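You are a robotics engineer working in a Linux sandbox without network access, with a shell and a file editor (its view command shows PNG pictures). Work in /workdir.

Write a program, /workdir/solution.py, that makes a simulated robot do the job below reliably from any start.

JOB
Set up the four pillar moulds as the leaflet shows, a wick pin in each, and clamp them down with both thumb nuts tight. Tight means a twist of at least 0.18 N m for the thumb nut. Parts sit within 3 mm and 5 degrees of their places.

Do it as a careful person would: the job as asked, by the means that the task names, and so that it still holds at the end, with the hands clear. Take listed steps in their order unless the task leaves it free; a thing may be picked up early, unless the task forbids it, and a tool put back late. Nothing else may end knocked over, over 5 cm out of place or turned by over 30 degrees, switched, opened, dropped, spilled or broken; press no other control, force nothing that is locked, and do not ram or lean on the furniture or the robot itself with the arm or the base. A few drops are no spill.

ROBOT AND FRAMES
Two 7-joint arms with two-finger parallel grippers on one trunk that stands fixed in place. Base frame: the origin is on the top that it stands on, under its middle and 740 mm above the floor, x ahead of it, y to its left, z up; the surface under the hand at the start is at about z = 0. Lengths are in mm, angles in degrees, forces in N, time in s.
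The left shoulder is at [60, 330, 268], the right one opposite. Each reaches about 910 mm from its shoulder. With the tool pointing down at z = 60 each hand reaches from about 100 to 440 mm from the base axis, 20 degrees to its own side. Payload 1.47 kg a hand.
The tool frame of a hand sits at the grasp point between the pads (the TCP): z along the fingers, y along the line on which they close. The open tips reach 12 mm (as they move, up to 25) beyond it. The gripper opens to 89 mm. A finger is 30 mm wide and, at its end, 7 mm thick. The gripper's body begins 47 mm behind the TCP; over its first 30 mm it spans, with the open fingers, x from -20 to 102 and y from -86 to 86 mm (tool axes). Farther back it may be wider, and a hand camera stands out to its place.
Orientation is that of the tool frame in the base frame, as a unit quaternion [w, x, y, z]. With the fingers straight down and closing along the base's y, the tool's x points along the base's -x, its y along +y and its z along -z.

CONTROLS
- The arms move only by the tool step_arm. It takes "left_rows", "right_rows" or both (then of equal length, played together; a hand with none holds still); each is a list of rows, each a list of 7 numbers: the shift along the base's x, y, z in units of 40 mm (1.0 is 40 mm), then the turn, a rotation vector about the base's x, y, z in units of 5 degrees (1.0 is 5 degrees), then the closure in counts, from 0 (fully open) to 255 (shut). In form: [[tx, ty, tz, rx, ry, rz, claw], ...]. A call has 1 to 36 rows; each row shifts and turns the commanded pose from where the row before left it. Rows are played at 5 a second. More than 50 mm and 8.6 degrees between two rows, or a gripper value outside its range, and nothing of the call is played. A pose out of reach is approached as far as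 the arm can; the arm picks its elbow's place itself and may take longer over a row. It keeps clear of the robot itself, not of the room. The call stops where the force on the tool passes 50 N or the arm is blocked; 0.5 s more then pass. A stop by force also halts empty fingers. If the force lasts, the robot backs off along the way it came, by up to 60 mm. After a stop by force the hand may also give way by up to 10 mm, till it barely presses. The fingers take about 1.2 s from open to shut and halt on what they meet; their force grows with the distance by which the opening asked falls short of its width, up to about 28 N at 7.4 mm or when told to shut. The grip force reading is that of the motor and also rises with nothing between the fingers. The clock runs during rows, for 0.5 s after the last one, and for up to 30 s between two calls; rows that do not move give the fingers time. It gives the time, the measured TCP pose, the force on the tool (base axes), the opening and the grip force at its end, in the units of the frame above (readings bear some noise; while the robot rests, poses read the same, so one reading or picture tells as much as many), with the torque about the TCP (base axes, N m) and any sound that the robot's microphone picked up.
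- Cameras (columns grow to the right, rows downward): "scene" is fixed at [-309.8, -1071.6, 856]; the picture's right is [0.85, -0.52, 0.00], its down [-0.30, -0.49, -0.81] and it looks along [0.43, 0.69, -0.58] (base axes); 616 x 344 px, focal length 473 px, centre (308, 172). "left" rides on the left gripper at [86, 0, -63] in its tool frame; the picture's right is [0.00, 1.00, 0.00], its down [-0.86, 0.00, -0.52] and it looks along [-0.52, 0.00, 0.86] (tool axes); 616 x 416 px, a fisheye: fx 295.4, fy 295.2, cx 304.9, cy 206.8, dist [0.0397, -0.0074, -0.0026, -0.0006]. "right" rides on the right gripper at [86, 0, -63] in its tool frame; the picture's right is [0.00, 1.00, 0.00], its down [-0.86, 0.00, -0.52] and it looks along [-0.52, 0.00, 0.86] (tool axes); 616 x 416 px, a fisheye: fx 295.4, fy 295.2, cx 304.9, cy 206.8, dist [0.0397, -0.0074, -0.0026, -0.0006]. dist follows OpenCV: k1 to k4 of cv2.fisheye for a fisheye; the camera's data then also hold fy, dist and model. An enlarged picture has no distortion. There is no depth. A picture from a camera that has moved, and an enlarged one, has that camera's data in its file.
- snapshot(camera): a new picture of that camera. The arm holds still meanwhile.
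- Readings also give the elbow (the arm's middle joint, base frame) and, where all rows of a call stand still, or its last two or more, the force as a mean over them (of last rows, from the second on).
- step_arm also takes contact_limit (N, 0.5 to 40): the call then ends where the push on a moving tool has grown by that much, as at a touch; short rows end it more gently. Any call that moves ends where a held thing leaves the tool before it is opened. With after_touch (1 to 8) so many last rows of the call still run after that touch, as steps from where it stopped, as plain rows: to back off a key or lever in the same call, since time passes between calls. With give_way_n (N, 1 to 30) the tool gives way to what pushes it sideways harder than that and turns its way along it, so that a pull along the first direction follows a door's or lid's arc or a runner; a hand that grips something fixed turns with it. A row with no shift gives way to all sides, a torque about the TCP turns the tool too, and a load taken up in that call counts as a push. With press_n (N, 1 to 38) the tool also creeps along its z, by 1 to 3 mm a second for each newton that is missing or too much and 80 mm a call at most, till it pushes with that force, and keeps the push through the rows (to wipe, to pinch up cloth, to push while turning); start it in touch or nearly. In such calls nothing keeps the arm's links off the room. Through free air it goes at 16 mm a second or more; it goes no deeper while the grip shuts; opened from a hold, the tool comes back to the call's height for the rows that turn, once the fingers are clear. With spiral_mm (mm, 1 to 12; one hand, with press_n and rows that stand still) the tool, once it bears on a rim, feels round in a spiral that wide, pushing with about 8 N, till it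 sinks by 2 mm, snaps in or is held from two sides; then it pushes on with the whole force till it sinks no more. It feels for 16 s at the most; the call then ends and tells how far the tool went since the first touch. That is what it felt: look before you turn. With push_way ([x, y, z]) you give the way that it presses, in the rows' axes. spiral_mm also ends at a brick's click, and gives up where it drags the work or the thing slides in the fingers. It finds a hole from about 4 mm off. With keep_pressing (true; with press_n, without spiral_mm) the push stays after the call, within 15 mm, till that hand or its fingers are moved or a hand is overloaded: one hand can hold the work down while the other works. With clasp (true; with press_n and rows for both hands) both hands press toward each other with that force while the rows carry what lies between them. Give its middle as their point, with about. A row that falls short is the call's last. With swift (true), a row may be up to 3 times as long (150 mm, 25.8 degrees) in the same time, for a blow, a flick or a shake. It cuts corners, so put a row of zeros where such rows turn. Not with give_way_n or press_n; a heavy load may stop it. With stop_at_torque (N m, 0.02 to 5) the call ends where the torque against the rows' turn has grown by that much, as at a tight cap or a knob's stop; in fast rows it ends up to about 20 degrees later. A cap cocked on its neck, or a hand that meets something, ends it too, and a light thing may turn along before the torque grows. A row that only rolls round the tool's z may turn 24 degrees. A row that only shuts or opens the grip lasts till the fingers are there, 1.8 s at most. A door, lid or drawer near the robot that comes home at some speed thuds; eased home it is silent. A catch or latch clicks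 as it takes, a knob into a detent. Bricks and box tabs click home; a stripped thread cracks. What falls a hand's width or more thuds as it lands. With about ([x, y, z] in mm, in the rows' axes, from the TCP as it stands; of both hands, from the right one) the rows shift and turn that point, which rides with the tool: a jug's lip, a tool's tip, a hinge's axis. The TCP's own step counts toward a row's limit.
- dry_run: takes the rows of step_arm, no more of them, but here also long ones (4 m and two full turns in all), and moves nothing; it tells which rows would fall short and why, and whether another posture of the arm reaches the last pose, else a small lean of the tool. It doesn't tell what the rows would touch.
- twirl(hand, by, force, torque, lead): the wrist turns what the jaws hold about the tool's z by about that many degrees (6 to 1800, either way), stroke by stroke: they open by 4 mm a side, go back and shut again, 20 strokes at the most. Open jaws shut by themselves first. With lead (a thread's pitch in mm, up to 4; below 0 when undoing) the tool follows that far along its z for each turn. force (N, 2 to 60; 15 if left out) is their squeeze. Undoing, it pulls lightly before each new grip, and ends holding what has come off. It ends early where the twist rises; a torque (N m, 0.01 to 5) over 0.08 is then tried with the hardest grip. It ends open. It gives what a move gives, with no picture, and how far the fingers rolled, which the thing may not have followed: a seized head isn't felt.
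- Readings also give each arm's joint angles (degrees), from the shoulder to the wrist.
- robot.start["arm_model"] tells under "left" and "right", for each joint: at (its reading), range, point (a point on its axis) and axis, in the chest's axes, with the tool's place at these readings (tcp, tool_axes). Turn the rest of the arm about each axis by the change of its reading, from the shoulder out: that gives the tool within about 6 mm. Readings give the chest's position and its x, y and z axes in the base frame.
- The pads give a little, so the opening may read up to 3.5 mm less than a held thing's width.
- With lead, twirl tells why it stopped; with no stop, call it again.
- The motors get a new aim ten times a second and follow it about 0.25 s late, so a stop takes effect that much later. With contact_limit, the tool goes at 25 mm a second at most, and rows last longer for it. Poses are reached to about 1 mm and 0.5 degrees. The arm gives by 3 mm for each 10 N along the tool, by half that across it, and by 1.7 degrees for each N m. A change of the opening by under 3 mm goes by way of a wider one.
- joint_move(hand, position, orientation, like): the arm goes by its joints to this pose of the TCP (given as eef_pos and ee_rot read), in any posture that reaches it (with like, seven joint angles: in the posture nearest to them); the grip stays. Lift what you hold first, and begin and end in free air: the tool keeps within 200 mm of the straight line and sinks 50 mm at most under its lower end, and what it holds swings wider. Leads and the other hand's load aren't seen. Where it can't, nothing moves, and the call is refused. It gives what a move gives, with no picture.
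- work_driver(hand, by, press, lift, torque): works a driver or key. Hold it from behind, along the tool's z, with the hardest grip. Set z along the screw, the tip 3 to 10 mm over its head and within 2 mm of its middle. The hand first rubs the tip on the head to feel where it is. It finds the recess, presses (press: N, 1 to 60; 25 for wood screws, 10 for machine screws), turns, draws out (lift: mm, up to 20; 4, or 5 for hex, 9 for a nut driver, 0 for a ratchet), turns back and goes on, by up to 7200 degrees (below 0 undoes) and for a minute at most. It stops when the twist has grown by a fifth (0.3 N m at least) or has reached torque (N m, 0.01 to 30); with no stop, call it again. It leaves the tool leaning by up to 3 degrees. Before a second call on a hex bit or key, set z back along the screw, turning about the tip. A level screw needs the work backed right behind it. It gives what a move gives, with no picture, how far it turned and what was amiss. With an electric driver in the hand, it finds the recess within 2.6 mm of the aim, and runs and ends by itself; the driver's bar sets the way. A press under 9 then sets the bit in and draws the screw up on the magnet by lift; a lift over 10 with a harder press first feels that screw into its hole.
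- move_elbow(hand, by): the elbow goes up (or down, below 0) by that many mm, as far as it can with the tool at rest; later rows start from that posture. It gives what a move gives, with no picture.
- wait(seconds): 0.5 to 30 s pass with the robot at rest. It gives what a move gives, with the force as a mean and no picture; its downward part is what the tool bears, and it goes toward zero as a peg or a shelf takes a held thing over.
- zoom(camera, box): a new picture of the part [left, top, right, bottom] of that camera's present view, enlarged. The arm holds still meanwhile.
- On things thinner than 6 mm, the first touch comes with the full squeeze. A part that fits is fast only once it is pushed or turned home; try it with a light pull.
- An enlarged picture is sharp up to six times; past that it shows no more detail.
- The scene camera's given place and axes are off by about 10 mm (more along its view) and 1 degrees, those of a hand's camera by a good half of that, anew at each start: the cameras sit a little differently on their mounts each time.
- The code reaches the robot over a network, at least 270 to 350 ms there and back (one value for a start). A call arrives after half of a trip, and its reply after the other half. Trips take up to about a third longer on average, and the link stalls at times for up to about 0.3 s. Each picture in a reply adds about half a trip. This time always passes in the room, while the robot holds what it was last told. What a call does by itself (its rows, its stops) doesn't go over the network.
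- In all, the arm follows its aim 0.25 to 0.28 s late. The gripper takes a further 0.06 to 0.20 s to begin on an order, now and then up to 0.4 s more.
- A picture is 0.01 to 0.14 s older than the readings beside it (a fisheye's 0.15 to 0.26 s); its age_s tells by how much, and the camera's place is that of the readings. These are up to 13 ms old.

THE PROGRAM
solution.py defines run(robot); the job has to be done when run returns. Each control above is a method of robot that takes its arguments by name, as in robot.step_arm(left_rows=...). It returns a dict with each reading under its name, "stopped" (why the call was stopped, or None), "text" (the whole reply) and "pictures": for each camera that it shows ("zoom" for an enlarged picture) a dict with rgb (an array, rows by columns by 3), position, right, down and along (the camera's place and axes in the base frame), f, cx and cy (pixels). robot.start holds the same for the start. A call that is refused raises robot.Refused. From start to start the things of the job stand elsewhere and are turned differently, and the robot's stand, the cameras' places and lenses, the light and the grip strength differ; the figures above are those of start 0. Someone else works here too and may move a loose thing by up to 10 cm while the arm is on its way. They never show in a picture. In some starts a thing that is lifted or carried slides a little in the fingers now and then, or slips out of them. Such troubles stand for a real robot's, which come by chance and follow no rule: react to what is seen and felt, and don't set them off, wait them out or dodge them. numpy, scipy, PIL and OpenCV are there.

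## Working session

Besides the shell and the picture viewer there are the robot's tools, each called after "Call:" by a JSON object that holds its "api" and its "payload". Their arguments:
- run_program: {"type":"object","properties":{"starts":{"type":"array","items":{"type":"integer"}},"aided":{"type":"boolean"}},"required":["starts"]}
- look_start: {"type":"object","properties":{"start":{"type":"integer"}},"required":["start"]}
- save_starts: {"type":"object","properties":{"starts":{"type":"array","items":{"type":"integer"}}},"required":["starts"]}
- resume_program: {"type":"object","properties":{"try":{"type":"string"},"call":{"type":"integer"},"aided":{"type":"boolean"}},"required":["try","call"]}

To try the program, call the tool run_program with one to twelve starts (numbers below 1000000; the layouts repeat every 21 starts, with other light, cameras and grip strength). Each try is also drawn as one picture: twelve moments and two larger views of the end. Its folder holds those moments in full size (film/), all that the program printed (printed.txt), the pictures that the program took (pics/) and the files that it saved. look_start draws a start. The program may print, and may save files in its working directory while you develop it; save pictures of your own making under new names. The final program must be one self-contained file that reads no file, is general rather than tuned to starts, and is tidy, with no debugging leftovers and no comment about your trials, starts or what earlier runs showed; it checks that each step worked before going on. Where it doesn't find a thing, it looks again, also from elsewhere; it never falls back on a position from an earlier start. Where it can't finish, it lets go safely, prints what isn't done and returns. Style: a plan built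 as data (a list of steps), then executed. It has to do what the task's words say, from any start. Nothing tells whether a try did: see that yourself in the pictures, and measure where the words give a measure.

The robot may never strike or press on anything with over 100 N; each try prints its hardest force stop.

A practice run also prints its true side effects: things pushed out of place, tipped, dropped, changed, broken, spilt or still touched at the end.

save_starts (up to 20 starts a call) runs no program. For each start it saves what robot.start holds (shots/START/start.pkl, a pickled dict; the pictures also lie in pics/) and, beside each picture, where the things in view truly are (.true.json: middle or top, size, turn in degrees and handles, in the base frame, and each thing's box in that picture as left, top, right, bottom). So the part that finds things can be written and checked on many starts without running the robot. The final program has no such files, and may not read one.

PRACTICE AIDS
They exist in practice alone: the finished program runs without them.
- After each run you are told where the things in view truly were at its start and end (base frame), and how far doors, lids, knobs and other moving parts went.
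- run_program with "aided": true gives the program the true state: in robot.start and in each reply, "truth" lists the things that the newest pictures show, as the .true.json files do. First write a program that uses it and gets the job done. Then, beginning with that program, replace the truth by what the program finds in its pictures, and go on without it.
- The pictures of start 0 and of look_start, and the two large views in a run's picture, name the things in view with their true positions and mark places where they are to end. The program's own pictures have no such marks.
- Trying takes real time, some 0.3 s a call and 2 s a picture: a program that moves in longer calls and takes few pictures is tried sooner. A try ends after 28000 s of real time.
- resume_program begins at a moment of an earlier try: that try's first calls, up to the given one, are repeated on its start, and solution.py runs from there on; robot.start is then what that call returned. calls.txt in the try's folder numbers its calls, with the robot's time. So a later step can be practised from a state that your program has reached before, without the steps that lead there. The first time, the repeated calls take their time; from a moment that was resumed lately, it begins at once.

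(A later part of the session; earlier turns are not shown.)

```bash
cd /workdir && cat src/k_plan.py; cat src/e_arm.py
```

```text
# ------------------------------------------------------------------ the plan

@dataclass(eq=False)
class Step:
    action: object       # the method of Job that does it
    kind: str
    place: object = None
    done: bool = False

    def __str__(self):
        where = {-STUD_AT: " at the red end", STUD_AT: " at the blue end", None: ""}.get(self.place, f" of the {self.place} mould")
        return f"{self.action.__name__.replace('_', ' ')} the {self.kind}{where}"


def make_plan():
    """The leaflet's steps.  The nuts are tightened in turn, and the first once more."""
    return [*(Step(Job.set_in, kind, colour) for kind in ("foot", "pin", "tube", "cap") for colour in COLOURS),
            Step(Job.set_in, "bar"),
            *(Step(action, "nut", stud) for stud in (-STUD_AT, STUD_AT) for action in (Job.screw_on, Job.run_down)),
            *(Step(Job.tighten, "nut", stud) for stud in (STUD_AT, -STUD_AT, STUD_AT))]


ATTEMPTS = 6


def remaining(job, plan):
    """The steps still to do; one whose part is no longer in its place is open again."""
    for step in plan:
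        step.done = (step.kind, step.place) in job.filled and (step.done or step.action in (Job.set_in, Job.screw_on))
    return [step for step in plan if not step.done]


def work(job, plan):
    """Do the first open step till none is left."""
    failures = dict.fromkeys(plan, 0)
    trouble = None
    while remaining(job, plan):
        step = remaining(job, plan)[0]
        try:
            if trouble:
                job.recover(trouble)
                trouble = None
            else:
                log("STEP", step, job=job)
                step.action(job, step.kind, step.place)
                step.done = True
                job.vouched.clear()
        except Trouble as new:
            print(f"{step}: {new}")
            log("TROUBLE", new)
            trouble = new
            failures[step] += 1
            if failures[step] >= ATTEMPTS:
                raise Stuck(f"could not {step}") from new


def clear_away(hands):
    """Put down what is still held, and take the hands out of the way, as far as that can be done."""
    def put_down():
        if hands.load and hands.holds_on():
            hands.put_aside()

    def set_down_here():
        if hands.load and hands.holds_on():
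            hands.arm.feel(hands.arm.pose.shifted(-UP * hands.arm.pose.at[2]), 4)
            hands.let_go()
        hands.load = None

    for action in (hands.withdraw, put_down, set_down_here, hands.withdraw, hands.park):
        try:
            action()
        except Exception as reason:
            print(f"While clearing away: {reason}.")


def run(robot):
    job, plan = Job(robot), make_plan()
    try:
        survey(job.hands)
        work(job, plan)
    except Exception as reason:          # whatever it was, nothing is to be left in the hands
        log("CRASH", __import__("traceback").format_exc())
        print(f"Stopped: {reason}.")
    clear_away(job.hands)
    undone = dict.fromkeys(map(str, remaining(job, plan)))
    print(f"Not done: {'; '.join(undone)}." if undone else "The moulds are set up and clamped.")
# ------------------------------------------------------------------ the arms

SIDES = ("left", "right")
OTHER = {"left": "right", "right": "left"}
SHOULDER = {"left": np.array([60.0, 330, 268]), "right": np.array([60.0, -330, 268])}
JOINT_SIGNS = {"left": np.array([-1, 1, -1, 1, -1, 1, -1]), "right": np.ones(7)}
JOINT_RANGES = np.array([[-175, 175], [-116, 118], [-175, 175], [-3, 181], [-175, 175], [-95, 178], [-175, 175]])
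BRACKET = Block(np.array([-38.0, 0, 0]), 5, 109, (108, 23), bottom=88)       # on the mast; it juts out over the table
ROBOT_BLOCKS = [Block(np.zeros(3), 52, 48), Block(np.zeros(3), 8, 88, (28, 28)), BRACKET,       # the mast
                Block(np.array([-22.0, 0, 0]), 17, 220, (18, 0)),
                *(Block(at, radius, top) for at in SHOULDER.values() for radius, top in ((64, 16), (48, 330)))]     # the columns
UPPER_ARM, FOREARM, WRIST = np.array([52.5, 0, 293]), np.array([-77.5, 0, 342.5]), np.array([-76, 0, 246.8])
CLAW_STEP = 0.349        # mm of opening for each count of closure
MOST_ROWS = 36           # in one call


class Trouble(Exception):
    """A step did not go as it should have."""


class Refusal(Trouble):
    """The robot did not take a call."""


class Stuck(Exception):
    """The job cannot go on."""


def side_for(point):
    """The side of the arm that is nearer to a point."""
    return "left" if point[1] > 0 else "right"


def tool_pose(at, yaw, tilt=0.0):
    """The tool pointing down; at yaw 0 its camera is on the robot's side, and a tilt lifts the camera."""
    return Pose(at, turn_z(yaw) @ turn_y(tilt) @ POINTING_DOWN)


@dataclass
class Posture:
    joints: np.ndarray
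    strain: float
    elbow_height: float


def posture(side, pose):
    """The easiest elbow-up posture for a tool pose, or None."""
    def about(axis, angles):
        return Rotation.from_rotvec(np.outer(angles, np.eye(3)[axis])).as_matrix()

    def dot(a, b):
        return np.sum(a * b, axis=1, keepdims=True)

    def frame(first, second):
        return np.stack([first, second, np.cross(first, second)], axis=2)

    roll = np.radians(np.tile(np.arange(-168, 169, 3.0), 2))
    branch = np.repeat([1, -1], len(roll) // 2)[:, None]
    hand = pose.axes @ np.diag([-1, -1, 1]) @ about(2, -roll)
    wrist = pose.at - hand @ WRIST - SHOULDER[side]
    bend = (dot(wrist, wrist)[:, 0] - UPPER_ARM @ UPPER_ARM - FOREARM @ FOREARM) \
        / (2 * np.linalg.norm(UPPER_ARM) * np.linalg.norm(FOREARM))
    elbow = np.arccos(np.clip(bend, -1, 1)) + np.arctan2(*UPPER_ARM[::2]) - np.arctan2(*FOREARM[::2])
    forearm = about(1, elbow)
    line, own_line = unit(wrist), unit(UPPER_ARM + forearm @ FOREARM)
    own_side = forearm[:, :, 2] - dot(forearm[:, :, 2], own_line) * own_line
    pitch_axis = hand[:, :, 1] - dot(hand[:, :, 1], line) * line
    swing = -dot(forearm[:, :, 2], own_line) * dot(hand[:, :, 1], line) \
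        / np.sqrt(dot(own_side, own_side) * dot(pitch_axis, pitch_axis) + 1e-12)
    sideways = np.clip(swing, -1, 1) * unit(pitch_axis) \
        + branch * np.sqrt(np.clip(1 - swing ** 2, 0, 1)) * np.cross(line, unit(pitch_axis))
    upper = frame(line, sideways) @ frame(own_line, unit(own_side)).transpose(0, 2, 1)
    rest = (upper @ forearm).transpose(0, 2, 1) @ hand
    way = np.where(upper[:, 2, 0] > 0, -1, 1)
    joints = np.degrees(np.column_stack([
        np.arctan2(way * upper[:, 1, 2], way * upper[:, 0, 2]), way * np.arccos(np.clip(upper[:, 2, 2], -1, 1)),
        np.arctan2(way * upper[:, 2, 1], -way * upper[:, 2, 0]), elbow,
        np.arctan2(-rest[:, 0, 1], rest[:, 1, 1]), np.arctan2(-rest[:, 2, 0], rest[:, 2, 2]), roll]))
    usable = (np.abs(bend) < 0.995) & (np.abs(swing[:, 0]) <= 1) & ((upper @ UPPER_ARM)[:, 2] > 60) \
        & np.all((joints > JOINT_RANGES[:, 0] + 2) & (joints < JOINT_RANGES[:, 1] - 2), axis=1)
    if not usable.any():
        return None
    size = np.abs(joints[usable])
    strain = size[:, 2] + size[:, 4] + 3 * np.maximum(size[:, 3] - 170, 0) + 2 * np.maximum(45 - size[:, 3], 0) \
        + np.maximum(size[:, 6] - 150, 0)
    best = np.flatnonzero(usable)[np.argmin(strain)]
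    return Posture(joints[best] * JOINT_SIGNS[side], strain.min(), SHOULDER[side][2] + upper[best, 2] @ UPPER_ARM)


class Link:
    """The way to the robot; it keeps the newest readings."""

    def __init__(self, robot):
        self.robot, self.readings = robot, robot.start

    def call(self, control, **arguments):
        try:
            reply = getattr(self.robot, control)(**arguments)
        except self.robot.Refused as reason:
            raise Refusal(f"{control} was refused ({reason})") from reason
        if "left_eef_pos" in reply:
            self.readings = reply
        return reply


class Arm:
    """One arm with its gripper and camera.  Poses are in the frame that the cameras agree on."""

    def __init__(self, link, side):
        self.link, self.side = link, side
        self.mount = Mount()
        self.claw = 0.0
        self.offsets, self.offset = [], 0 * UP       # from the tool's reading to where the pictures have it
        self.lens = link.readings["pictures"][side]
        self.view_of(self.lens)

    def reading(self, name):
        return np.array(self.link.readings[f"{self.side}_{name}"], float)

    @property
    def bias(self):
        return self.offset + self.mount.error[6:]

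    @property
    def pose(self):
        axes = Rotation.from_quat(np.roll(self.reading("ee_rot"), -1)).as_matrix()
        return Pose(self.reading("eef_pos") + self.bias, axes)

    @property
    def opening(self):
        return float(self.reading("grip_width"))

    @property
    def sag(self):
        """How much lower the elbow is than it need be."""
        best = posture(self.side, self.pose)
        return best.elbow_height - self.reading("elbow")[2] if best else 0.0

    def is_wound_up(self, by):
        """Whether the elbow has drifted so many degrees farther round than it need be."""
        joints, best = np.abs(self.reading("joint angles")), posture(self.side, self.pose)
        return best is None or joints[0] > 140 or joints[2] > abs(best.joints[2]) + by or self.sag > 3 * by

    def lift_elbow(self):
        if self.sag > 40:
            self.link.call("move_elbow", hand=self.side, by=float(self.sag))
            log("elbow", self.sag, self.reading("joint angles"), self.link.readings["stopped"])

    def view_of(self, picture):
        """Take in a new picture.  Of its place's offset from the readings, a part turns with the tool and is the camera's."""
        tool = camera_pose(picture) @ CAMERA_ON_TOOL.inverse()
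        self.offsets.append(np.column_stack([np.eye(3), tool.axes, tool.at - self.reading("eef_pos")]))
        rows = np.vstack([*self.offsets / np.sqrt(len(self.offsets)), 0.25 * np.eye(7)[3:6]])
        most = np.array([2, 2, 0.6, 30, 30, 30])
        self.offset, shift = lsq_linear(rows[:, :6], rows[:, 6], (-most, most)).x.reshape(2, 3)
        self.mount.place = CAMERA_ON_TOOL.shifted(shift)
        return View(picture, self.mount, self.opening)

    def snapshot(self):
        return self.view_of(self.link.call("snapshot", camera=self.side)["pictures"][self.side])

    def zoom(self, points):
        """An enlarged picture that takes in these points."""
        camera = (self.pose @ self.mount.place).shifted(-self.mount.error[6:])
        whole = View({**self.lens, "position": camera.at, **dict(zip(("right", "down", "along"), camera.axes.T))},
                     self.mount)
        limit = np.array(whole.rgb.shape[1::-1])
        pixels = np.clip(whole.project(points), 0, limit)
        half = np.clip(np.ptp(pixels, axis=0).max() / 2 + 6, 50, limit[1] / 2)
        middle = np.clip((pixels.min(axis=0) + pixels.max(axis=0)) / 2, half, limit - half)
        box = [int(value) for value in (*(middle - half), *(middle + half))]
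        return self.view_of(self.link.call("zoom", camera=self.side, box=box)["pictures"]["zoom"])

    def rows_along(self, poses, stride=42.0, swing=8.0):
        """Rows for step_arm that lead from the present pose through these poses."""
        poses = [self.pose, *poses]
        moves = np.array([[*(b.at - a.at), *turn_between(a.axes, b.axes)] for a, b in zip(poses, poses[1:])])
        lengths = np.maximum(np.linalg.norm(moves[:, :3], axis=1) / stride, np.linalg.norm(moves[:, 3:], axis=1) / swing)
        rows = []
        for move, count in zip(moves, np.maximum(np.ceil(lengths), 1).astype(int)):
            rows += [[*(move[:3] / count / 40), *(move[3:] / count / 5), self.claw]] * count
        return [[float(value) for value in row] for row in rows]

    def play(self, rows, **options):
        """Play rows; tells why they were stopped, if they were."""
        for first in range(0, len(rows), MOST_ROWS):
            batch = rows[first:first + MOST_ROWS]
            aim = self.pose.at + 40 * np.sum(batch, axis=0)[:3]
            reply = self.link.call("step_arm", **{f"{self.side}_rows": batch}, **options)
            if reply["stopped"]:
                log("stopped", reply["stopped"], reply.get("sound"), quiet="contact_limit" in options)
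                return reply["stopped"]
            if not options and np.linalg.norm(self.pose.at - aim) > 8:
                log("short", self.pose.at, aim, len(batch), self.reading("joint angles"), reply["text"][:500].replace("\n", " "))
                return "it fell short"
        return None

    def still(self, count=1, **options):
        return self.play([[0, 0, 0, 0, 0, 0, self.claw]] * count, **options)

    def move(self, *poses, stride=42.0, swing=8.0):
        """Go through free air."""
        stopped = self.play(self.rows_along(poses, stride, swing))
        if stopped:
            raise Trouble(f"the {self.side} arm did not get through ({stopped})")

    def feel(self, pose, limit, stride=4.0):
        """Go toward a pose till the tool meets something; tells whether it did."""
        return self.play(self.rows_along([pose], stride, 2.0), contact_limit=limit) is not None

    def settle(self, pose, within=0.35):
        """Take out what the last move fell short by."""
        for gain in (1.0, 0.7, 0.7):
            now = self.pose
            change = np.concatenate([pose.at - now.at, turn_between(now.axes, pose.axes)])
            if np.linalg.norm(change * [1, 1, 0.4, 1.2, 1.2, 1.2]) < within:
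                return
            self.move(now.nudged(gain * change))

    def reaches(self, poses):
        """Whether the arm could go through these poses."""
        rows = self.rows_along(poses, 1000.0, 90.0)
        reply = self.link.call("dry_run", **{f"{self.side}_rows": rows})
        log("dry", len(rows), reply["text"][:300], quiet="fall short" not in reply["text"])
        return "fall short" not in reply["text"]

    def jump(self, pose):
        """Go by the joints into the easiest posture for a pose in free air; tells whether it could."""
        best = posture(self.side, pose)
        if best is None:
            return False
        try:
            reply = self.link.call("joint_move", hand=self.side, position=(pose.at - self.bias).tolist(),
                                   orientation=np.roll(Rotation.from_matrix(pose.axes).as_quat(), 1).tolist(),
                                   like=best.joints.tolist())
        except Refusal:
            return False
        if reply["stopped"]:
            raise Trouble(f"the {self.side} arm did not get through ({reply['stopped']})")
        return True

    def twirl(self, degrees, **options):
        """Screw what lies between the fingers in or out; tells why that stopped early, if it did."""
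        reply = self.link.call("twirl", hand=self.side, by=float(degrees), lead=float(np.sign(degrees) * PITCH), **options)
        log("twirl", degrees, reply.get("fingers rolled"), reply["stopped"], reply.get("heard"), self.pose.at, self.opening, reply["time"])
        self.aim_fingers(max(self.opening, 42))
        return reply["stopped"]

    def aim_fingers(self, opening):
        """The opening that the next rows ask for."""
        self.claw = float(np.clip((FULL_OPENING - opening) / CLAW_STEP, 0, 255))

    def set_fingers(self, opening):
        """Open the fingers this far, or shut them (0), and wait till they are there or bear on something."""
        self.aim_fingers(opening)
        for _ in range(3):
            self.still()
            if self.opening > opening - 3 if opening else self.reading("finger_force") > 12:
                return
            log("fingers", opening, self.opening, self.reading("finger_force"))
```

```bash
cd /workdir && cat dev/nutstat.py; python3 dev/nutstat.py 033; cat dev/wound.py; python3 dev/wound.py 033; cat dev/final.py; cat dev/dbg.py
```

```text
import glob,re,sys
for r in sorted(sum([glob.glob(f'runs/{a}*') for a in sys.argv[1:]],[])):
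    out=[];last=None;g=0
    for l in open(r+'/log.txt'):
        if l.startswith('STEP') and 'nut' in l:
            w=l.split(); out.append('| '+w[1][0].upper()+('r' if 'red' in w else 'b'))
        if out and l.startswith('twirl') and out[-1][2:3]!='S': out.append('t'+l.split()[2].split('.')[0]+('*' if 'None None' not in l else ''))
        if l.startswith('gauge'):
            g+=1
            if g%2: out.append('%.2f'%(float(l.split(']')[1].split()[0])-130))
    s=' '.join(out); s=re.sub(r'\| S\w \S+ ','',s); s=re.sub(r'(R\w).*?(\S+) \|',r'\1 \2 |',s); print(r[5:],s)
033_start14 | Rr 0.57 | Rb 0.50 | Tb t528* -0.39 | Tr 0.82 t193* 0.64 | Tb -0.72 t21* -0.79
033_start147 | Rr 0.79 | Rb 0.52 | Tb t471* -0.93 | Tr 1.57 t611* -0.07 t139* -0.59 | Tb -0.67 t0* -0.63
033_start171 | Rr 0.54 | Rb 0.74 | Tb t357* -0.34 | Tr 0.76 t113* 0.66 | Tb -0.43 t1* -0.19
033_start172 | Rr 0.66 | Rb 0.23 | Tb t508* -1.04 | Tr 0.77 t114* 0.45 | Tb -0.71 t38* -0.86
033_start173 | Rr 0.70 | Rb 0.81 | Tb t467* -0.52 | Tr 0.48 t144* 0.11 | Tb -0.12 t21* -0.60
033_start174 | Rr 0.61 | Rb 0.60 | Tb t537* -0.75 | Tr 0.75 t141* 0.45 | Tb -1.15 t1* -0.64
033_start175 | Rr 0.65 | Rb 0.38 | Tb t407* -0.46 | Tr 0.69 t85* 0.53 | Tb -0.87 t20* -0.35
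033_start176 | Rr -0.24 | Rb 0.80 | Tb t649* -0.91 | Tr 0.38 t118* 0.10 | Tb -0.86 t2* -0.92
033_start177 Sr 3.82 | Rr 0.58 | Rb 0.89 | Tb t720 -0.76 t174* -1.07 | Tr 0.27 t571* -0.88 | Tb -1.50 t1* -0.92
033_start178 | Rr 0.65 | Rb 0.60 | Tb t590* -0.63 | Tr 0.27 t279* -0.05 t139* -0.41 | Tb -0.77 t0* -0.56
033_start179 | Rr 0.65 | Rb 0.47 | Tb t362* -0.25 | Tr 1.16 t47* 1.07 | Tb -0.19 t2* -0.37
033_start180 | Rr 0.80 | Rb 0.99 | Tb t720 -0.83 t119* -1.08 | Tr 0.75 t481* -0.89 | Tb -0.78 t1* -0.73
import glob,sys,numpy as np
for r in sorted(sum([glob.glob(f'runs/{a}*') for a in sys.argv[1:]],[])):
    R=[]
    for l in open(r+'/joints.txt'):
        p=l.split('|'); h=p[0].split(); R.append((int(h[0]),h[3],np.array(p[1].split(),float),np.array(p[2].split(),float),np.array(p[3].split(),float)))
    w=[x for x in R if abs(x[3][0])>135]; lo=min(R,key=lambda x:x[4][2])
    print(r[5:],'J1>135:',len(w),[x[0] for x in w][:8],'lowest elbow',lo[0],lo[1],lo[2],lo[3],lo[4])
033_start14 J1>135: 0 [] lowest elbow 59 left [110. 108. 323.] [ 24. -80.  34. 145.  25.  92.  32.] [-208.  421.  360.]
033_start147 J1>135: 0 [] lowest elbow 604 left [224. 175. 142.] [-15. -78.  54. 165.  52.  87.  67.] [-200.  213.  362.]
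033_start171 J1>135: 5 [319, 320, 321, 322, 323] lowest elbow 57 left [268. 250. 319.] [-24. -82.  23. 152.  28.  88. -12.] [-189.  195.  356.]
033_start172 J1>135: 0 [] lowest elbow 418 right [ 264. -265.  139.] [-38. -79.  53. 167.  52.  87.  62.] [-136. -121.  354.]
033_start173 J1>135: 24 [282, 283, 284, 690, 692, 694, 695, 696] lowest elbow 710 left [341. 324. 163.] [ -96.   93.  120.  152.  -64.  106. -160.] [ 76. 628. 278.]
033_start174 J1>135: 0 [] lowest elbow 97 right [ 274. -150.  182.] [-35. -78.  57. 151.  55.  94. 100.] [-144. -134.  354.]
033_start175 J1>135: 12 [208, 210, 211, 212, 213, 214, 215, 216] lowest elbow 59 left [111. 110. 319.] [  5. -94.  35. 144.  36. 103.  16.] [-236.  326.  293.]
033_start176 J1>135: 7 [614, 615, 616, 617, 618, 619, 620] lowest elbow 59 left [271. 249. 319.] [-21. -81.  23. 153.  27.  86. -10.] [-193.  210.  363.]
033_start177 J1>135: 0 [] lowest elbow 57 left [270. 248. 319.] [-19. -80.  22. 153.  26.  85.  -8.] [-198.  220.  367.]
033_start178 J1>135: 0 [] lowest elbow 25 right [ 112. -112.  321.] [ 24. -81.  34. 146.  25.  93.  32.] [-211. -419.  357.]
033_start179 J1>135: 0 [] lowest elbow 446 right [ 272. -250.  324.] [-22. -80.  23. 152.  27.  87. -11.] [-191. -202.  362.]
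033_start180 J1>135: 2 [604, 605] lowest elbow 94 right [ 217. -142.  180.] [-27. -91.  53. 155.  56. 106.  95.] [-184. -160.  292.]
"""src/*.py without the log lines -> solution.py"""
import ast,glob
src=''.join(open(f).read() for f in sorted(glob.glob('/workdir/src/*.py')))
def is_log(n): return isinstance(n,ast.Expr) and isinstance(n.value,ast.Call) and getattr(n.value.func,'id',None)=='log'
drop=set()
for n in ast.walk(ast.parse(src)):
    if is_log(n) or isinstance(n,(ast.For,ast.If)) and not n.orelse and all(map(is_log,n.body)):
        drop|=set(range(n.lineno,n.end_lineno+1))
out=''.join(l for i,l in enumerate(src.splitlines(True),1) if i not in drop)
ast.parse(out); assert 'log(' not in out.replace('np.log(','')
open('/workdir/solution.py','w').write(out); print(len(out.splitlines()),'lines; longest',max(map(len,out.splitlines())),'; over 120:',sum(len(l)>120 for l in out.splitlines()))
import pickle
np.set_printoptions(precision=2,suppress=True,linewidth=200)
_N=[0]
_C=[0]; _call=Link.call
def _counted(self,control,**k):
    _C[0]+=1; r=_call(self,control,**k); side=k.get('hand') or ('left' if 'left_rows' in k else 'right' if 'right_rows' in k else None)
    if side and 'left_eef_pos' in r:
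        f=lambda n:' '.join('%.0f'%x for x in r[side+'_'+n])
        open('joints.txt','a').write('%d %.0f %s %s | %s | %s | %s | %s | %s\n'%(_C[0],r['time'],control,side,f('eef_pos'),f('joint angles'),f('elbow'),f('ft_force')+' w%.0f'%r[side+'_grip_width'],(r['stopped'] or '')[:70]))
    m=re.search(r'hardest press.{0,60}',r.get('text',''))
    if m and m[0][:48]!=_H[0]: _H[0]=m[0][:48]; log('PRESS',_C[0],m[0].replace('\n',' '))
    return r
_H=[0]
Link.call=_counted
def _P(p): return (p.at,p.axes)
def dump_state(job):
    h=job.hands; sc=job.scene
    pickle.dump(dict(load=h.load and sc.parts.index(h.load),parts=[(p.kind,p.colour,_P(p.pose)) for p in sc.parts],leaflet=_P(sc.leaflet),solid=np.packbits(sc.clutter.solid),shape=sc.clutter.solid.shape,
        filled={k:sc.parts.index(p) for k,p in job.filled.items()},side=h.arm and h.arm.side,
        arms={s:(a.mount.error,a.offset,a.claw,{k:v for k,v in a.lens.items() if k!='rgb'}) for s,a in h.arms.items()}),open('s%04d.pkl'%_C[0],'wb'))
def log(*a,view=None,items=(),quiet=False,job=None):
    if quiet: return
    tag=''
    if job: dump_state(job); tag='call %d t=%d'%(_C[0],job.hands.link.readings['time'])
    if view is not None:
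        _N[0]+=1; tag='[%03d]'%_N[0]
        im=view.rgb.copy()
        cv2.drawContours(im,cv2.findContours(view.open_pixels,cv2.RETR_LIST,cv2.CHAIN_APPROX_NONE)[0],-1,(0,255,255),1)
        for shape,pose in items:
            P=shape.seen_from(pose.inverse().apply(view.eye.at),np.linalg.norm(view.eye.at-pose.at)<.45*view.focal[0])[0]
            if len(P):
              for u,v in view.project(pose.apply(P)):
                if 0<=u<im.shape[1] and 0<=v<im.shape[0]: cv2.circle(im,(int(round(u)),int(round(v))),1,(255,0,255),-1)
        cv2.putText(im,tag+str(a[0]),(5,20),0,.7,(255,255,0),2)
        cv2.imwrite('o%03d.jpg'%_N[0],im[...,::-1])
        pickle.dump(dict(rgb=cv2.imencode('.jpg',view.rgb,[cv2.IMWRITE_JPEG_QUALITY,98,cv2.IMWRITE_JPEG_SAMPLING_FACTOR,cv2.IMWRITE_JPEG_SAMPLING_FACTOR_444])[1].ravel(),position=view.given.at,right=view.given.axes[:,0],down=view.given.axes[:,1],along=view.given.axes[:,2],f=view.focal[0],fy=view.focal[1],cx=view.centre[0],cy=view.centre[1],dist=view.distortion,model='fisheye' if view.distortion is not None else None,error=view.mount.error,opening=view.opening,poses=[(p.at,p.axes) for _,p in items]),open('v%03d.pkl'%_N[0],'wb'))
    open('log.txt','a').write(' '.join(str(round(x,2)) if isinstance(x,float) else str(x) for x in (*a,tag))+'\n')
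```

```bash
cd /workdir && cat src/g_scene.py; cat src/i_survey.py
```

```text
# ------------------------------------------------------ room, routes and grasps

TILTS = (0, -10, 10, -20, 20, -30, 30, -40, 40, -50, 50)
STEEPEST = 59.0      # the tilt up to which the hand can set a part down
TIPPING_ROLL = 53.0  # the bar tips off its side at 41 degrees
QUARTER_COST = 100.0 # the cost of a grasp that leaves its part a quarter turn off upright
PLAYS = (7, 3)       # the gap between each open finger and a part, as a rule and in a tight spot
CARRY_Z = 50.0       # a load is carried this high over bare table
INNER_REACH = 230.0  # nearer to its base, an arm cannot point straight down
OUTER_REACH = 630.0  # nor can it much farther out


class Scene:
    """Where everything is."""

    def __init__(self):
        self.parts = []
        self.leaflet = None
        self.clutter = Clutter()

    def carve(self, views):
        """Learn from these views what room is free."""
        self.clutter.carve(views, self.parts, self.leaflet)

    def without(self, parts):
        scene = copy(self)
        scene.parts = [part for part in self.parts if part not in parts]
        return scene

    def of_kind(self, kind):
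        return [part for part in self.parts if part.kind == kind]

    @property
    def plate(self):
        return self.of_kind("plate")[0]

    def floor(self, points):
        """The level of the table or the plate under points."""
        return self.plate.height * (self.plate.blocks()[0].beside(points) < 4)

    def blocks(self, without=()):
        return [block for part in self.parts if part not in without for block in part.blocks()]

    def blocks_near(self, part, at):
        """The blocks of the robot and of all the other parts but those in the stack at a point."""
        return [block for block in self.blocks([part]) if not block.is_under(at)] + ROBOT_BLOCKS

    def relief(self, load):
        """How high things stand on each cell of the clutter's map."""
        cells = self.clutter.map
        leaflet = -clear_of_leaflet(self.leaflet, cells) / np.tan(np.radians(LEAFLET_LEAN))
        tops = [block.top * (block.beside(cells) < 2) for block in self.blocks([load]) + ROBOT_BLOCKS]
        return np.max([self.clutter.solid.sum(axis=0) * self.clutter.LEVEL, np.minimum(leaflet, 300), *tops], axis=0)

    def room(self, points, blocks):
        """The least distance from these points to anything that they could meet, the table left out."""
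        low, high = points.min(axis=0), points.max(axis=0)
        middle, span = (low + high) / 2, np.linalg.norm((high - low)[:2]) / 2
        gaps = [block.distance(points).min() for block in [*blocks, *ROBOT_BLOCKS]
                if block.top > low[2] - 1 and block.beside(middle) < span + 30]
        if self.parts:
            back, along, up = self.leaflet.inverse().apply(points).T
            sine, cosine = np.sin(np.radians(LEAFLET_LEAN)), np.cos(np.radians(LEAFLET_LEAN))
            gaps += [outside(up * sine - back * cosine, np.abs(along) - LEAFLET_HALF, up - LEAFLET_LENGTH * cosine).min() - 3,
                     self.leaflet.at[0] + LEAFLET_DEPTH - high[0], self.clutter.distance(points).min()]
        return float(min([30, *gaps]))


def arm_room(side, points):
    """How far these points of a hand stay outside the margins that the arms keep from their columns."""
    return min((np.hypot(*(points - at)[:, :2].T) - np.where((name != side) & (points[:, 2] > 150), 125, 80)).min()
               for name, at in SHOULDER.items())


def way_out(tool, points):
    """The least level shift along the pads after which these points can go up past the mast's bracket, or None."""
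    low, along = points[points[:, 2] < BRACKET.top], unit(np.cross(UP, tool.axes[:, 1]))
    shifts = (along * distance for distance in sorted(range(-60, 61, 5), key=abs))
    return next((shift for shift in shifts if np.all(BRACKET.beside(low + shift) > 5)), None)


def tool_yaw(pose):
    return heading(pose.axes[:, 1]) - 90


def spin(side, pose):
    """The tool's yaw against its arm's direction; the wrist cannot turn through 0."""
    return (tool_yaw(pose) - heading(pose.at - SHOULDER[side])) % 360


def turned_along(side, start, goal, points, shares):
    """Tool poses at these points, turned by these shares from the start's orientation to the goal's."""
    spins = [spin(side, pose) for pose in (start, goal)]
    leans = [turn_z(-tool_yaw(pose)) @ pose.axes for pose in (start, goal)]
    lean = turn_between(*leans)
    return [Pose(at, turn_z(heading(at - SHOULDER[side]) + np.interp(share, [0, 1], spins)) @ turn(share * lean) @ leans[0])
            for at, share in zip(points, shares)]


def eased_shares(side, start, goal, length, stride):
    """Shares of a way that keep to a stride and to a gentle turn, with half steps at both ends."""
    leans = [turn_z(-tool_yaw(pose)) @ pose.axes for pose in (start, goal)]
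    twist = np.diff([spin(side, pose) + heading(pose.at - SHOULDER[side]) for pose in (start, goal)])[0]
    count = int(max(length / stride, np.hypot(twist, np.linalg.norm(turn_between(*leans))) / 7)) + 3
    return np.interp(np.arange(count + 1), [0, 1, count - 1, count], [0, 0.5 / (count - 1), 1 - 0.5 / (count - 1), 1])


def arc(side, start, goal, height, pull):
    """Poses that go up, swing about the arm's base, drawn in by `pull`, and come down."""
    ends = np.array([(apart(pose.at, SHOULDER[side]), heading(pose.at - SHOULDER[side]), max(pose.at[2], height))
                     for pose in (start, goal)])
    ends[0, 0] += 20 * (ends[0, 0] < 150 and start.at[2] < height - 60)      # rise away from the arm's own column
    outward, around, rise = ends[1] - ends[0]
    length = np.linalg.norm([abs(outward) + 3.2 * abs(pull), np.radians(around) * ends[:, 0].max(), rise])
    shares = eased_shares(side, start, goal, length, 36)
    points = [SHOULDER[side] * [1, 1, 0] + turn_z(direction) @ [radius - pull * np.sin(np.pi * share), 0, z]
              for share, (radius, direction, z) in zip(shares, ends[0] + np.outer(shares, ends[1] - ends[0]))]
    return turned_along(side, start, goal, points, shares) + [goal]


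def carrying_costs(scene, side, relief, points, load):
    """For each cell, the harm that a load would do if it fell there; `points` are it and the hand, from the TCP."""
    cells, size = scene.clutter.map, CELL * Clutter.STRIDE
    radii, heights = np.hypot(*points[:, :2].T), points[:, 2] - points[:, 2].min()
    fall = np.full(relief.shape, CARRY_Z)
    for level in (40, 80, 110, 135, 200):
        gaps = ndimage.distance_transform_edt(relief < level, size)
        for radius in np.arange(0, radii.max(), 12):
            fall = np.maximum(fall, (gaps < radius + 24) * (level + 30 - heights[radii >= radius].min()))
    nearness = np.clip(1 - (ndimage.distance_transform_edt(relief == 0, size) - load.radius) / 50, 0, 1)
    on_plate = scene.plate.blocks()[0].beside(cells) < load.radius + 10
    own, other = (np.linalg.norm((cells - SHOULDER[name])[..., :2], axis=2) for name in (side, OTHER[side]))
    out_of_reach = np.max([0 * own, INNER_REACH - 8 - own, INNER_REACH + 40 - other, own - 700, -60 - cells[..., 0]], axis=0)
    return fall / CARRY_Z * (1 + 3 * nearness ** 2 + 2 * on_plate) + out_of_reach / 2


def low_way(scene, side, start, goal, body, load):
    """Poses that carry a load low, slowly and over bare table as far as can be."""
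    relief = scene.relief(load)
    cells, costs = scene.clutter.map[::2, ::2], carrying_costs(scene, side, relief, body @ start.axes.T, load)[::2, ::2]
    ends = [np.unravel_index(np.argmin(np.linalg.norm(cells - pose.at, axis=2)), costs.shape) for pose in (start, goal)]
    path = np.vstack([start.at, cells[cheapest_path(costs, *ends)][1:-1], goal.at]) * [1, 1, 0]
    path[1:-1] = ndimage.gaussian_filter1d(path, 2, axis=0, mode="nearest")[1:-1]
    covered = np.concatenate([[0], np.cumsum(np.linalg.norm(np.diff(path, axis=0), axis=1))])
    shares = eased_shares(side, start, goal, covered[-1], 20)
    along = shares * covered[-1]
    poses = turned_along(side, start, goal, np.column_stack([np.interp(along, covered, row) for row in path.T]), shares)
    ceiling = np.maximum(ndimage.maximum_filter(relief, 7) + 22, CARRY_Z)
    least = np.array([(scene.clutter.under(ceiling, points) - points[:, 2]).max() for points in (pose.apply(body) for pose in poses)])
    least[[0, -1]] = np.maximum(least[[0, -1]], [start.at[2], goal.at[2]])
    heights = (ndimage.maximum_filter1d(least, 3) - 1.2 * np.abs(along[:, None] - along)).max(axis=1)
    return [pose.shifted(UP * z) for pose, z in zip(poses, heights)] + [goal]


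def routes(scene, side, start, goal, body, load):
    """Ways from one pose to another on which the hand and its load (`body`) touch nothing, the best first."""
    blocks = scene.blocks([load])
    lowest = STUD_TOP + 12 - min(pose.apply(body)[:, 2].min() - pose.at[2] for pose in (start, goal))
    at_ends = min(12, *(scene.room(pose.apply(body), blocks) - 1 for pose in (start, goal)))
    arcs = ((0, 0), (0, 70), (0, 130), (0, -70), (290, 0), (290, 70), (360, 0), (290, 150), (360, 100), (360, -100), (420, 60))
    for poses in chain([low_way(scene, side, start, goal, body, load)] if load else [],
                       (arc(side, start, goal, max(height, lowest), pull) for height, pull in arcs)):
        if all(posture(side, pose) for pose in poses[::2]) \
                and all(arm_room(side, pose.apply(body)) > -8 for pose in poses) \
                and all(scene.room(pose.apply(body), blocks) >= at_ends for pose in poses):
            yield poses


def open_width(part, play):
    return min(FULL_OPENING, round(part.width + 2 * play))


def grip_pose(part, frame, tips, tilt):
    """The tool with its pads about a frame's z and their lowest corner at the height `tips` in it."""
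    tool = tool_pose(UP * tips, 0, tilt)
    along, (sine, cosine) = tool.axes[:, 2], np.abs(tool.axes[2, ::2])
    ahead = min(part.height / 3, 12) * sine
    if sine and part.kind != "bar":              # a low part is held near that corner
        ahead = max(ahead, 15 * cosine - part.height / 6 * cosine / sine)
    return frame @ tool.shifted(UP * 15 * sine - along * (tip_reach(part.width) + 0.4) + ahead * unit(along * [1, 1, 0]))


def grips(scene, part, tilt, play):
    """Tool poses of about this tilt in which the fingers would hold a part as it now lies."""
    pose = part.pose
    if part.kind == "bar":
        tips = GRIP_Z["bar"] - part.height / 2 if part.upright else 2.0      # to be tipped, it must stand out
        return [grip_pose(part, Pose(part.middle, turn_z(pose.yaw + flip)), tips, tilt) for flip in (0, 180)]
    if part.upright or pose.lean > 160:
        at, tips = (pose.at, GRIP_Z[part.kind]) if part.upright else (part.flipped(pose).at, 2.0)
        return [grip_pose(part, Pose(at, turn_z(yaw)), tips, tilt) for yaw in range(0, 360, 10)]
    ends = [pose, part.flipped(pose)] if part.kind == "tube" else [pose]
    heights = {"pin": (14, 26, 38, 50, 62), "tube": (50, 30)}.get(part.kind, [GRIP_Z[part.kind]])
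    pads = np.concatenate([hull for gap in (0, play) for hull in finger_hulls(open_width(part, gap))[:2]])
    poses = []
    for end, facing, roll, tips in product(ends, (1, -1), (0, 20, -20), heights):
        axis, slant = end.axes[:, 2], end.lean - tilt           # the tool's angle to that axis
        if not 0 < slant < (100 if part.kind == "tube" else 125):
            continue
        across = turn(axis * roll) @ unit(np.cross(UP, axis)) * facing
        raised = np.cross(axis, across) * facing                # across the axis too, and away from the table
        tool = grip_pose(part, Pose(end.at, np.column_stack([np.cross(across, axis), across, axis])), tips, -facing * slant)
        corners = tool.apply(pads)
        depth = -((corners - end.at) @ raised).min()
        least = max((scene.floor(corners) + 1.3 - corners[:, 2]).max(), 0) / raised[2]
        for lift in (least, depth - 6) if depth - least > 10 and play < PLAYS[0] else (least,):
            if depth - lift > (2.5 if part.kind == "pin" else 5.9) and part.distance(end, tool.apply(BODY_POINTS) + raised * lift) > 4:
                poses.append(tool.shifted(raised * lift))
    return poses


def landings(part, hold):
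    """Orientations of the tool in which a part, held like this, can be stood on the table, the best first.

    Each comes with the quarter turns by which the part is then still off upright.  A bar held on
    its side is leant past its tipping point, so that it settles on its broad face.
    """
    axis = hold.axes[:, 2]
    if part.kind == "bar" and abs(axis[1]) > 0.7:
        level = turn_y(np.degrees(np.arctan(hold.axes[2, 0] / hold.axes[0, 0]))) @ POINTING_DOWN
        return [(0, turn([roll, 0, 0]) @ level) for roll in (-TIPPING_ROLL, TIPPING_ROLL)]
    slant = np.degrees(np.arctan2(axis[0], -axis[2]))
    tilts = slant - np.copysign([0, 90, 180], slant)
    return [(quarters, turn_y(tilt) @ POINTING_DOWN) for quarters, tilt in enumerate(tilts) if abs(tilt) < STEEPEST]


def setting_down(part, hold, seat):
    """Tool poses that bring a part, held like this, to a seat; it may be turned there as far as it is alike all round."""
    yaws = (0, 180) if part.kind == "bar" else range(0, 360, 10)
    return [Pose(seat.at, turn_z(yaw) @ seat.axes) @ hold.inverse() for yaw in yaws]


def rated(scene, part, side, tools, play, at, upward=True):
    """Those of the tool poses that have reach and room, also `upward`, with their costs; the part is at `at` meanwhile."""
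    blocks = scene.blocks_near(part, at) + [replace(BRACKET, bottom=0)] * upward
    hands = [hand_points(open_width(part, gap), 5) for gap in (0, play)]
    options = []
    for tool in tools:
        if not 8 < spin(side, tool) < 352:
            continue
        shut, spread = (tool.apply(points) for points in hands)
        margin = min(arm_room(side, spread + UP * rise) for rise in (0, 110))
        room = min(scene.room(points, blocks) for points in (shut, spread)) if margin > -6 and shut[:, 2].min() > 1 else 0
        postures = [posture(side, tool.shifted(UP * rise)) for rise in (0, 160)] if room >= 0.4 * play else [None]
        if all(postures):
            strain = max(found.strain for found in postures)
            crowding = max(20 - room, 0) ** 2 / 8 + max(12 - margin, 0) + 0.3 * max(250 - apart(tool.at, SHOULDER[OTHER[side]]), 0)
            hidden = hidden_by(blocks, tool.apply(CAMERA_ON_TOOL.at) + UP * 20, np.array([at + UP * 10]))[0]
            options.append((tool, crowding + 12 * hidden + 0.06 * strain + 0.4 * max(strain - 90, 0)))
    return options


@dataclass
class Grasp:
    part: Part
    side: str
    pick: Pose           # the tool where it takes the part
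    drop: Pose           # and where it lets go, if that is settled
    aside: np.ndarray    # how far from the pick it has to come down
    play: int
    cost: float

    def is_like(self, other):
        return self.side == other.side and apart(self.pick.at, other.pick.at) < 20 \
            and np.linalg.norm(turn_between(self.pick.axes, other.pick.axes)) < 25


def grasps(scene, part, seat, tilts, busy):
    """Ways to take a part and, if a seat is given, to bring it there; the best first.  `busy` is the side now at work."""
    found = []
    for play, tilt in product(PLAYS, tilts):
        least = 0.8 * abs(tilt) + 6 * (PLAYS[0] - play)
        if found and min(grasp.cost for grasp in found) < least - 3:
            continue
        tools = grips(scene, part, tilt, play)
        for side in SIDES:
            picks = rated(scene, part, side, tools, play, part.middle, upward=False)
            drops = [(None, 0)]
            if picks and seat:
                hold = picks[0][0].inverse() @ Pose(part.pose.at, turn_z(part.pose.yaw if part.kind == "bar" else 0))
                drops = rated(scene, part, side, setting_down(part, hold, seat), 5, seat.at)
            for pick, pick_cost in picks if drops else ():
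                aside = way_out(pick, np.vstack([pick.apply(hand_points(open_width(part, play), 5)), part.outline(part.pose)]))
                if aside is None or aside.any() and not rated(scene, part, side, [pick.shifted(aside)], play, part.middle):
                    continue
                costs = [cost + (0.015 * abs(spin(side, drop) - spin(side, pick)) if drop else 0) for drop, cost in drops]
                total = least + pick_cost + min(costs) + 0.8 * max(180 - pick.lean - abs(tilt), 0) + 3 * (side != busy)
                total += 0.3 * np.linalg.norm(aside)
                if not part.upright:
                    quarters, axes = landings(part, part.hold_in(pick))[0]
                    total += QUARTER_COST * quarters + 0.3 * (180 - Pose(pick.at, axes).lean)
                found.append(Grasp(part, side, pick, drops[np.argmin(costs)][0], aside, play, total))
    distinct = []
    for grasp in sorted(found, key=lambda grasp: grasp.cost):
        if not any(grasp.is_like(other) for other in distinct):
            distinct.append(grasp)
    return distinct


def free_spots(scene, part, side, taker):
    """Places on the table where one arm has room to put a part down and the `taker` gets at it, the best first."""
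    spots = MAP[::8, ::8].reshape(-1, 3)
    x, y, _ = spots.T
    reach = {name: np.linalg.norm((spots - at)[:, :2], axis=1) for name, at in SHOULDER.items()}
    awkward = np.max([0 * x, 150 - x, np.abs(y) - 450, INNER_REACH + 5 - reach[side], INNER_REACH + 50 - reach[OTHER[side]],
                      reach[side] - OUTER_REACH, reach[taker] - OUTER_REACH], axis=0)
    room = np.min([*(block.beside(spots) for block in scene.blocks([part]) + ROBOT_BLOCKS), scene.clutter.distance(spots),
                   clear_of_leaflet(scene.leaflet, spots), scene.leaflet.at[0] + 60 - x], axis=0)
    merit = np.minimum(room, 110) - 0.06 * np.linalg.norm(spots - scene.plate.pose.at, axis=1) - awkward - 70 * (awkward > 0)
    chosen = []
    for index in np.argsort(-merit):
        if room[index] > part.radius + 18 and awkward[index] < 110 and all(apart(spots[index], spot) > 35 for spot in chosen):
            chosen.append(spots[index])
    return chosen[:30]


# ---------------------------------------------------------------- the survey

STATIONS = [(330, 520, 200), (130, 560, 130), (450, 430, 60), (590, 400, 180), (330, 250, 180), (170, 100, 170),
            (350, 0, 90), (430, 130, 20)]        # x, y and tool yaw of the left camera; the right one's are mirrored
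STATION_Z, STATION_TILT = 410.0, 20.0


def station_pose(side, station, twist):
    x, y, yaw = station
    tool = tool_pose(np.zeros(3), (yaw + twist) * MIRROR[side], STATION_TILT)
    return tool.shifted([x, y * MIRROR[side], STATION_Z] - tool.apply(CAMERA_ON_TOOL.at))


def station_views(hands, twist=0, near=None, count=2 * len(STATIONS)):
    """Pictures from over the table: from all stations, or from those nearest to a point."""
    poses = [(side, station_pose(side, station, twist)) for side in SIDES[::-1] for station in STATIONS]
    if near is not None:
        reach = sorted(apart(pose.at, near) for _, pose in poses)[count - 1]
        poses = [(side, pose) for side, pose in poses if apart(pose.at, near) <= reach]
    views = []
    for side, pose in sorted(poses, key=lambda item: hands.arms[item[0]] is not hands.arm):
        hands.use(side)
        hands.arm.aim_fingers(FULL_OPENING)
        if hands.try_travel(pose):
            views.append(hands.arm.snapshot())
            log("station", side, view=views[-1])
    return views


def close_views(hands, side):
    """Enlarged pictures of one coloured part from all round, to calibrate a camera on."""
    hands.use(side)
    rings = [part for part in hands.scene.parts if part.kind in RINGS]
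    views = []
    for ring in sorted(rings, key=lambda ring: apart(ring.pose.at, (270, 30 * MIRROR[side])))[:3]:
        direction = heading(ring.pose.at - SHOULDER[side])
        points = ring.pose.apply(np.concatenate(ring.hulls()) * 1.3)
        for angle in (30, 130, 230, 330):
            view = hands.look_at(points, [direction + angle], 160)
            if view and fit(ring.shape, ring.pose, [view], FLAT, [5, 5]).quality > 0.5:
                views.append(view)
                log("close", side, view=view, items=[(ring.shape, ring.pose)])
        if len(views) >= 3:
            break
    return views


def survey(hands):
    """Calibrate the cameras and find the kit, the leaflet and whatever else takes up room."""
    scene, mounts = hands.scene, [arm.mount for arm in hands.arms.values()]
    hands.unfold()
    views = station_views(hands)
    rings = rough_rings(views)
    learn_mounts(mounts, views, rings, ((16, 0.3), (6, 0.5), (3, 0.7)))
    groups = [[Part(kind, colour) for kind in RINGS for colour in COLOURS], [Part("plate")],
              [Part("tube", colour) for colour in COLOURS], [Part("bar")], [Part("pin") for _ in range(4)],
              [Part("nut") for _ in range(2)]]
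    parts, scene.leaflet = [], find_leaflet(views)
    for twist in (35, -35, None):
        for index, group in enumerate(groups):
            groups[index] = locate(group, views, parts, clear_of_leaflet(scene.leaflet, MAP) > 10)
            parts += [part for part in group if part not in groups[index]]
        missing = [str(part) for group in groups for part in group]
        if not missing:
            break
        if twist is None:
            raise Stuck(f"not found: {', '.join(missing)}")
        views += station_views(hands, twist)
    scene.parts = parts
    log("leaflet", scene.leaflet.at, scene.leaflet.yaw)
    scene.carve(views)
    for side in sorted(SIDES, key=lambda side: side != hands.arm.side):
        views += close_views(hands, side)
    learn_mounts(mounts, views, [part for part in parts if part.kind in RINGS], ((5, 0.6), (1.5, 0.7)))
    log("mounts", *[mount.error for mount in mounts], *[mount.place.at for mount in mounts], *[arm.offset for arm in hands.arms.values()])
```

```bash
cd /workdir && sed -n '/^30[0-9] /,/^326 /p' runs/033_start171/joints.txt | cut -c1-150 | head -40; echo; awk '$1>=676 && $1<=722' runs/033_start173/joints.txt | cut -c1-150
```

```text
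300 540 step_arm left | 421 -170 91 | 85 44 -41 87 32 60 126 | 115 102 449 | -0 0 -0 w5 | 
302 545 step_arm left | 284 -9 132 | 117 -8 -60 139 -10 46 149 | 107 320 561 | -0 0 -1 w5 | 
303 548 step_arm left | 373 171 172 | 85 -32 -54 144 -30 60 163 | 88 462 536 | 0 1 0 w5 | 
305 550 step_arm left | 378 172 140 | 87 -28 -59 146 -30 54 161 | 100 444 542 | 0 1 1 w5 | 
307 552 step_arm left | 374 175 117 | 88 -25 -62 148 -30 49 160 | 102 434 545 | -1 0 -0 w5 | 
308 553 step_arm left | 372 174 104 | 90 -23 -64 150 -30 45 161 | 108 422 547 | -0 0 0 w5 | 
309 554 step_arm left | 373 173 103 | 90 -22 -65 149 -30 45 160 | 109 422 547 | -0 -1 -0 w5 | 
310 555 step_arm left | 374 174 103 | 90 -22 -65 149 -30 45 160 | 107 420 548 | -1 -0 -1 w5 | 
311 556 step_arm left | 374 174 103 | 90 -22 -64 149 -30 45 161 | 110 419 550 | -1 -0 -0 w5 | 
312 558 step_arm left | 374 173 94 | 91 -20 -66 150 -29 43 160 | 110 405 551 | 0 1 1 w5 | stopped in row 6 (left hand): the force on the tool changed 
313 560 step_arm left | 374 173 94 | 91 -20 -66 150 -28 43 160 | 108 409 554 | -1 0 1 w15 | 
314 562 step_arm left | 373 176 170 | 83 -31 -53 144 -29 60 162 | 89 461 536 | 0 -1 -1 w15 | 
317 569 step_arm left | 435 85 176 | 126 -32 -85 125 -37 63 82 | 190 421 521 | 0 1 0 w19 | 
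318 570 move_elbow left | 435 85 176 | 120 -12 -84 127 -15 55 66 | 133 349 557 | -0 -1 -1 w19 | 
319 574 step_arm left | 482 -35 178 | 165 -44 -106 98 -44 74 -11 | 282 337 470 | 0 -0 0 w19 | 
320 576 move_elbow left | 482 -35 178 | 174 -31 -123 100 -28 65 -20 | 238 304 505 | -1 0 -0 w19 | 
321 578 step_arm left | 492 -94 177 | 175 -67 -92 82 -67 91 -52 | 334 299 382 | -0 0 -0 w19 | 
322 579 step_arm left | 492 -94 182 | 176 -65 -93 82 -65 91 -52 | 331 300 388 | 0 -0 -0 w19 | 
323 580 step_arm left | 494 -93 196 | 175 -63 -93 81 -63 90 -53 | 326 303 397 | -1 -1 0 w19 | 
325 584 step_arm left | 529 283 259 | 110 -56 -74 109 -53 91 -18 | 187 530 449 | 0 -0 0 w19 | 
326 586 move_elbow left | 529 282 258 | 94 -13 -83 113 -13 69 -46 | 118 385 554 | -1 0 0 w19 | 

676 1100 step_arm left | 341 -111 129 | -60 -43 106 110 47 65 106 | 1 121 470 | -0 0 1 w44 | 
677 1102 move_elbow left | 340 -111 129 | -100 -18 156 113 9 51 131 | 107 202 534 | 1 0 -0 w44 | 
679 1104 step_arm left | 344 -112 46 | -97 -28 153 115 19 40 124 | 108 153 504 | 0 -0 -0 w44 | 
681 1105 step_arm left | 338 -113 50 | -97 -28 153 115 19 42 124 | 103 155 506 | 0 -1 -0 w44 | 
682 1106 step_arm left | 340 -113 49 | -96 -28 153 116 19 41 124 | 104 157 509 | 0 -0 1 w44 | 
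683 1107 step_arm left | 340 -113 49 | -96 -28 153 115 19 42 125 | 103 156 504 | 1 0 0 w44 | 
684 1109 step_arm left | 340 -113 31 | -95 -31 151 115 23 40 122 | 100 141 498 | 0 -0 0 w44 | 
685 1111 step_arm left | 340 -113 31 | -95 -31 151 115 23 40 122 | 105 146 495 | -0 0 0 w28 | 
686 1112 step_arm left | 341 -112 44 | -94 -29 150 115 23 41 122 | 101 151 500 | 0 -0 -0 w28 | 
688 1116 step_arm left | 440 55 91 | -100 -16 135 127 17 43 123 | 116 221 538 | -0 -0 -0 w28 | 
689 1120 step_arm left | 442 300 79 | -110 3 114 146 -4 35 138 | 108 339 564 | 1 -0 -1 w28 | 
690 1123 step_arm left | 336 325 201 | -139 47 145 154 -26 70 156 | -62 477 497 | 0 0 -1 w28 | 
692 1125 step_arm left | 340 324 201 | -138 45 144 152 -26 70 156 | -49 470 504 | -0 0 0 w28 | 
694 1127 step_arm left | 340 325 192 | -138 45 144 154 -27 68 156 | -49 471 505 | 0 -0 0 w28 | 
695 1129 step_arm left | 340 324 173 | -138 43 142 155 -28 65 156 | -40 471 511 | -0 0 -0 w28 | 
696 1130 step_arm left | 340 324 176 | -138 44 142 155 -28 65 157 | -48 468 508 | -1 0 -0 w28 | 
697 1131 step_arm left | 339 324 175 | -138 44 142 156 -28 66 157 | -46 468 510 | 1 -0 -0 w28 | 
698 1132 step_arm left | 340 324 174 | -138 44 142 156 -28 65 157 | -44 470 508 | -0 0 -0 w28 | 
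699 1134 step_arm left | 340 323 169 | -139 43 143 156 -28 64 156 | -46 465 509 | -0 -0 -1 w28 | stopped in row 5 (left hand): the force on the tool c
700 1136 step_arm left | 339 324 167 | -139 43 142 156 -28 64 156 | -46 465 509 | -5 0 7 w27 | 
701 1156 twirl left | 339 324 165 | -98 86 120 151 -61 101 -82 | 61 623 312 | -0 -0 -1 w41 | 
702 1159 move_elbow left | 340 324 165 | -171 34 173 158 -5 57 -133 | -60 358 538 | 0 1 -0 w41 | 
704 1163 step_arm left | 339 324 166 | -148 40 149 158 -21 60 -20 | -56 436 520 | 0 -1 -0 w41 | 
706 1165 step_arm left | 339 325 165 | -146 40 148 158 -23 60 -19 | -52 438 521 | -1 -0 1 w41 | 
707 1166 step_arm left | 339 324 165 | -145 41 147 158 -24 61 -18 | -54 445 518 | -0 1 0 w41 | 
708 1167 step_arm left | 339 324 164 | -145 41 147 158 -24 60 -17 | -54 446 516 | -0 -1 -0 w41 | 
709 1168 step_arm left | 339 325 164 | -145 41 147 158 -24 60 -17 | -51 444 518 | -0 0 -1 w41 | 
710 1221 twirl left | 341 324 163 | -96 93 120 152 -64 106 -160 | 76 628 278 | -0 0 0 w43 | 
711 1223 move_elbow left | 341 324 163 | -115 64 124 155 -50 79 -175 | -5 575 421 | 0 0 0 w43 | 
713 1227 step_arm left | 339 324 163 | -129 49 134 156 -37 67 -86 | -34 506 491 | -1 0 0 w43 | 
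715 1228 step_arm left | 339 324 163 | -130 50 134 157 -37 67 -87 | -37 508 488 | -0 0 0 w43 | 
716 1230 step_arm left | 340 324 162 | -129 49 133 157 -37 66 -86 | -35 505 486 | 0 -0 1 w43 | 
717 1231 step_arm left | 340 324 162 | -129 49 134 157 -37 67 -87 | -31 506 487 | -0 1 0 w43 | 
718 1232 step_arm left | 340 324 162 | -129 49 133 156 -37 67 -87 | -34 506 487 | 0 0 1 w43 | 
719 1233 move_elbow left | 340 324 162 | -164 35 165 159 -10 56 -110 | -60 379 538 | -1 -0 0 w43 | 
720 1274 twirl left | 338 325 163 | -98 89 120 152 -62 103 -151 | 64 627 301 | -1 -0 0 w43 | 
721 1276 move_elbow left | 338 325 163 | -126 52 131 156 -40 70 -173 | -30 522 475 | -0 1 -0 w43 | 
```

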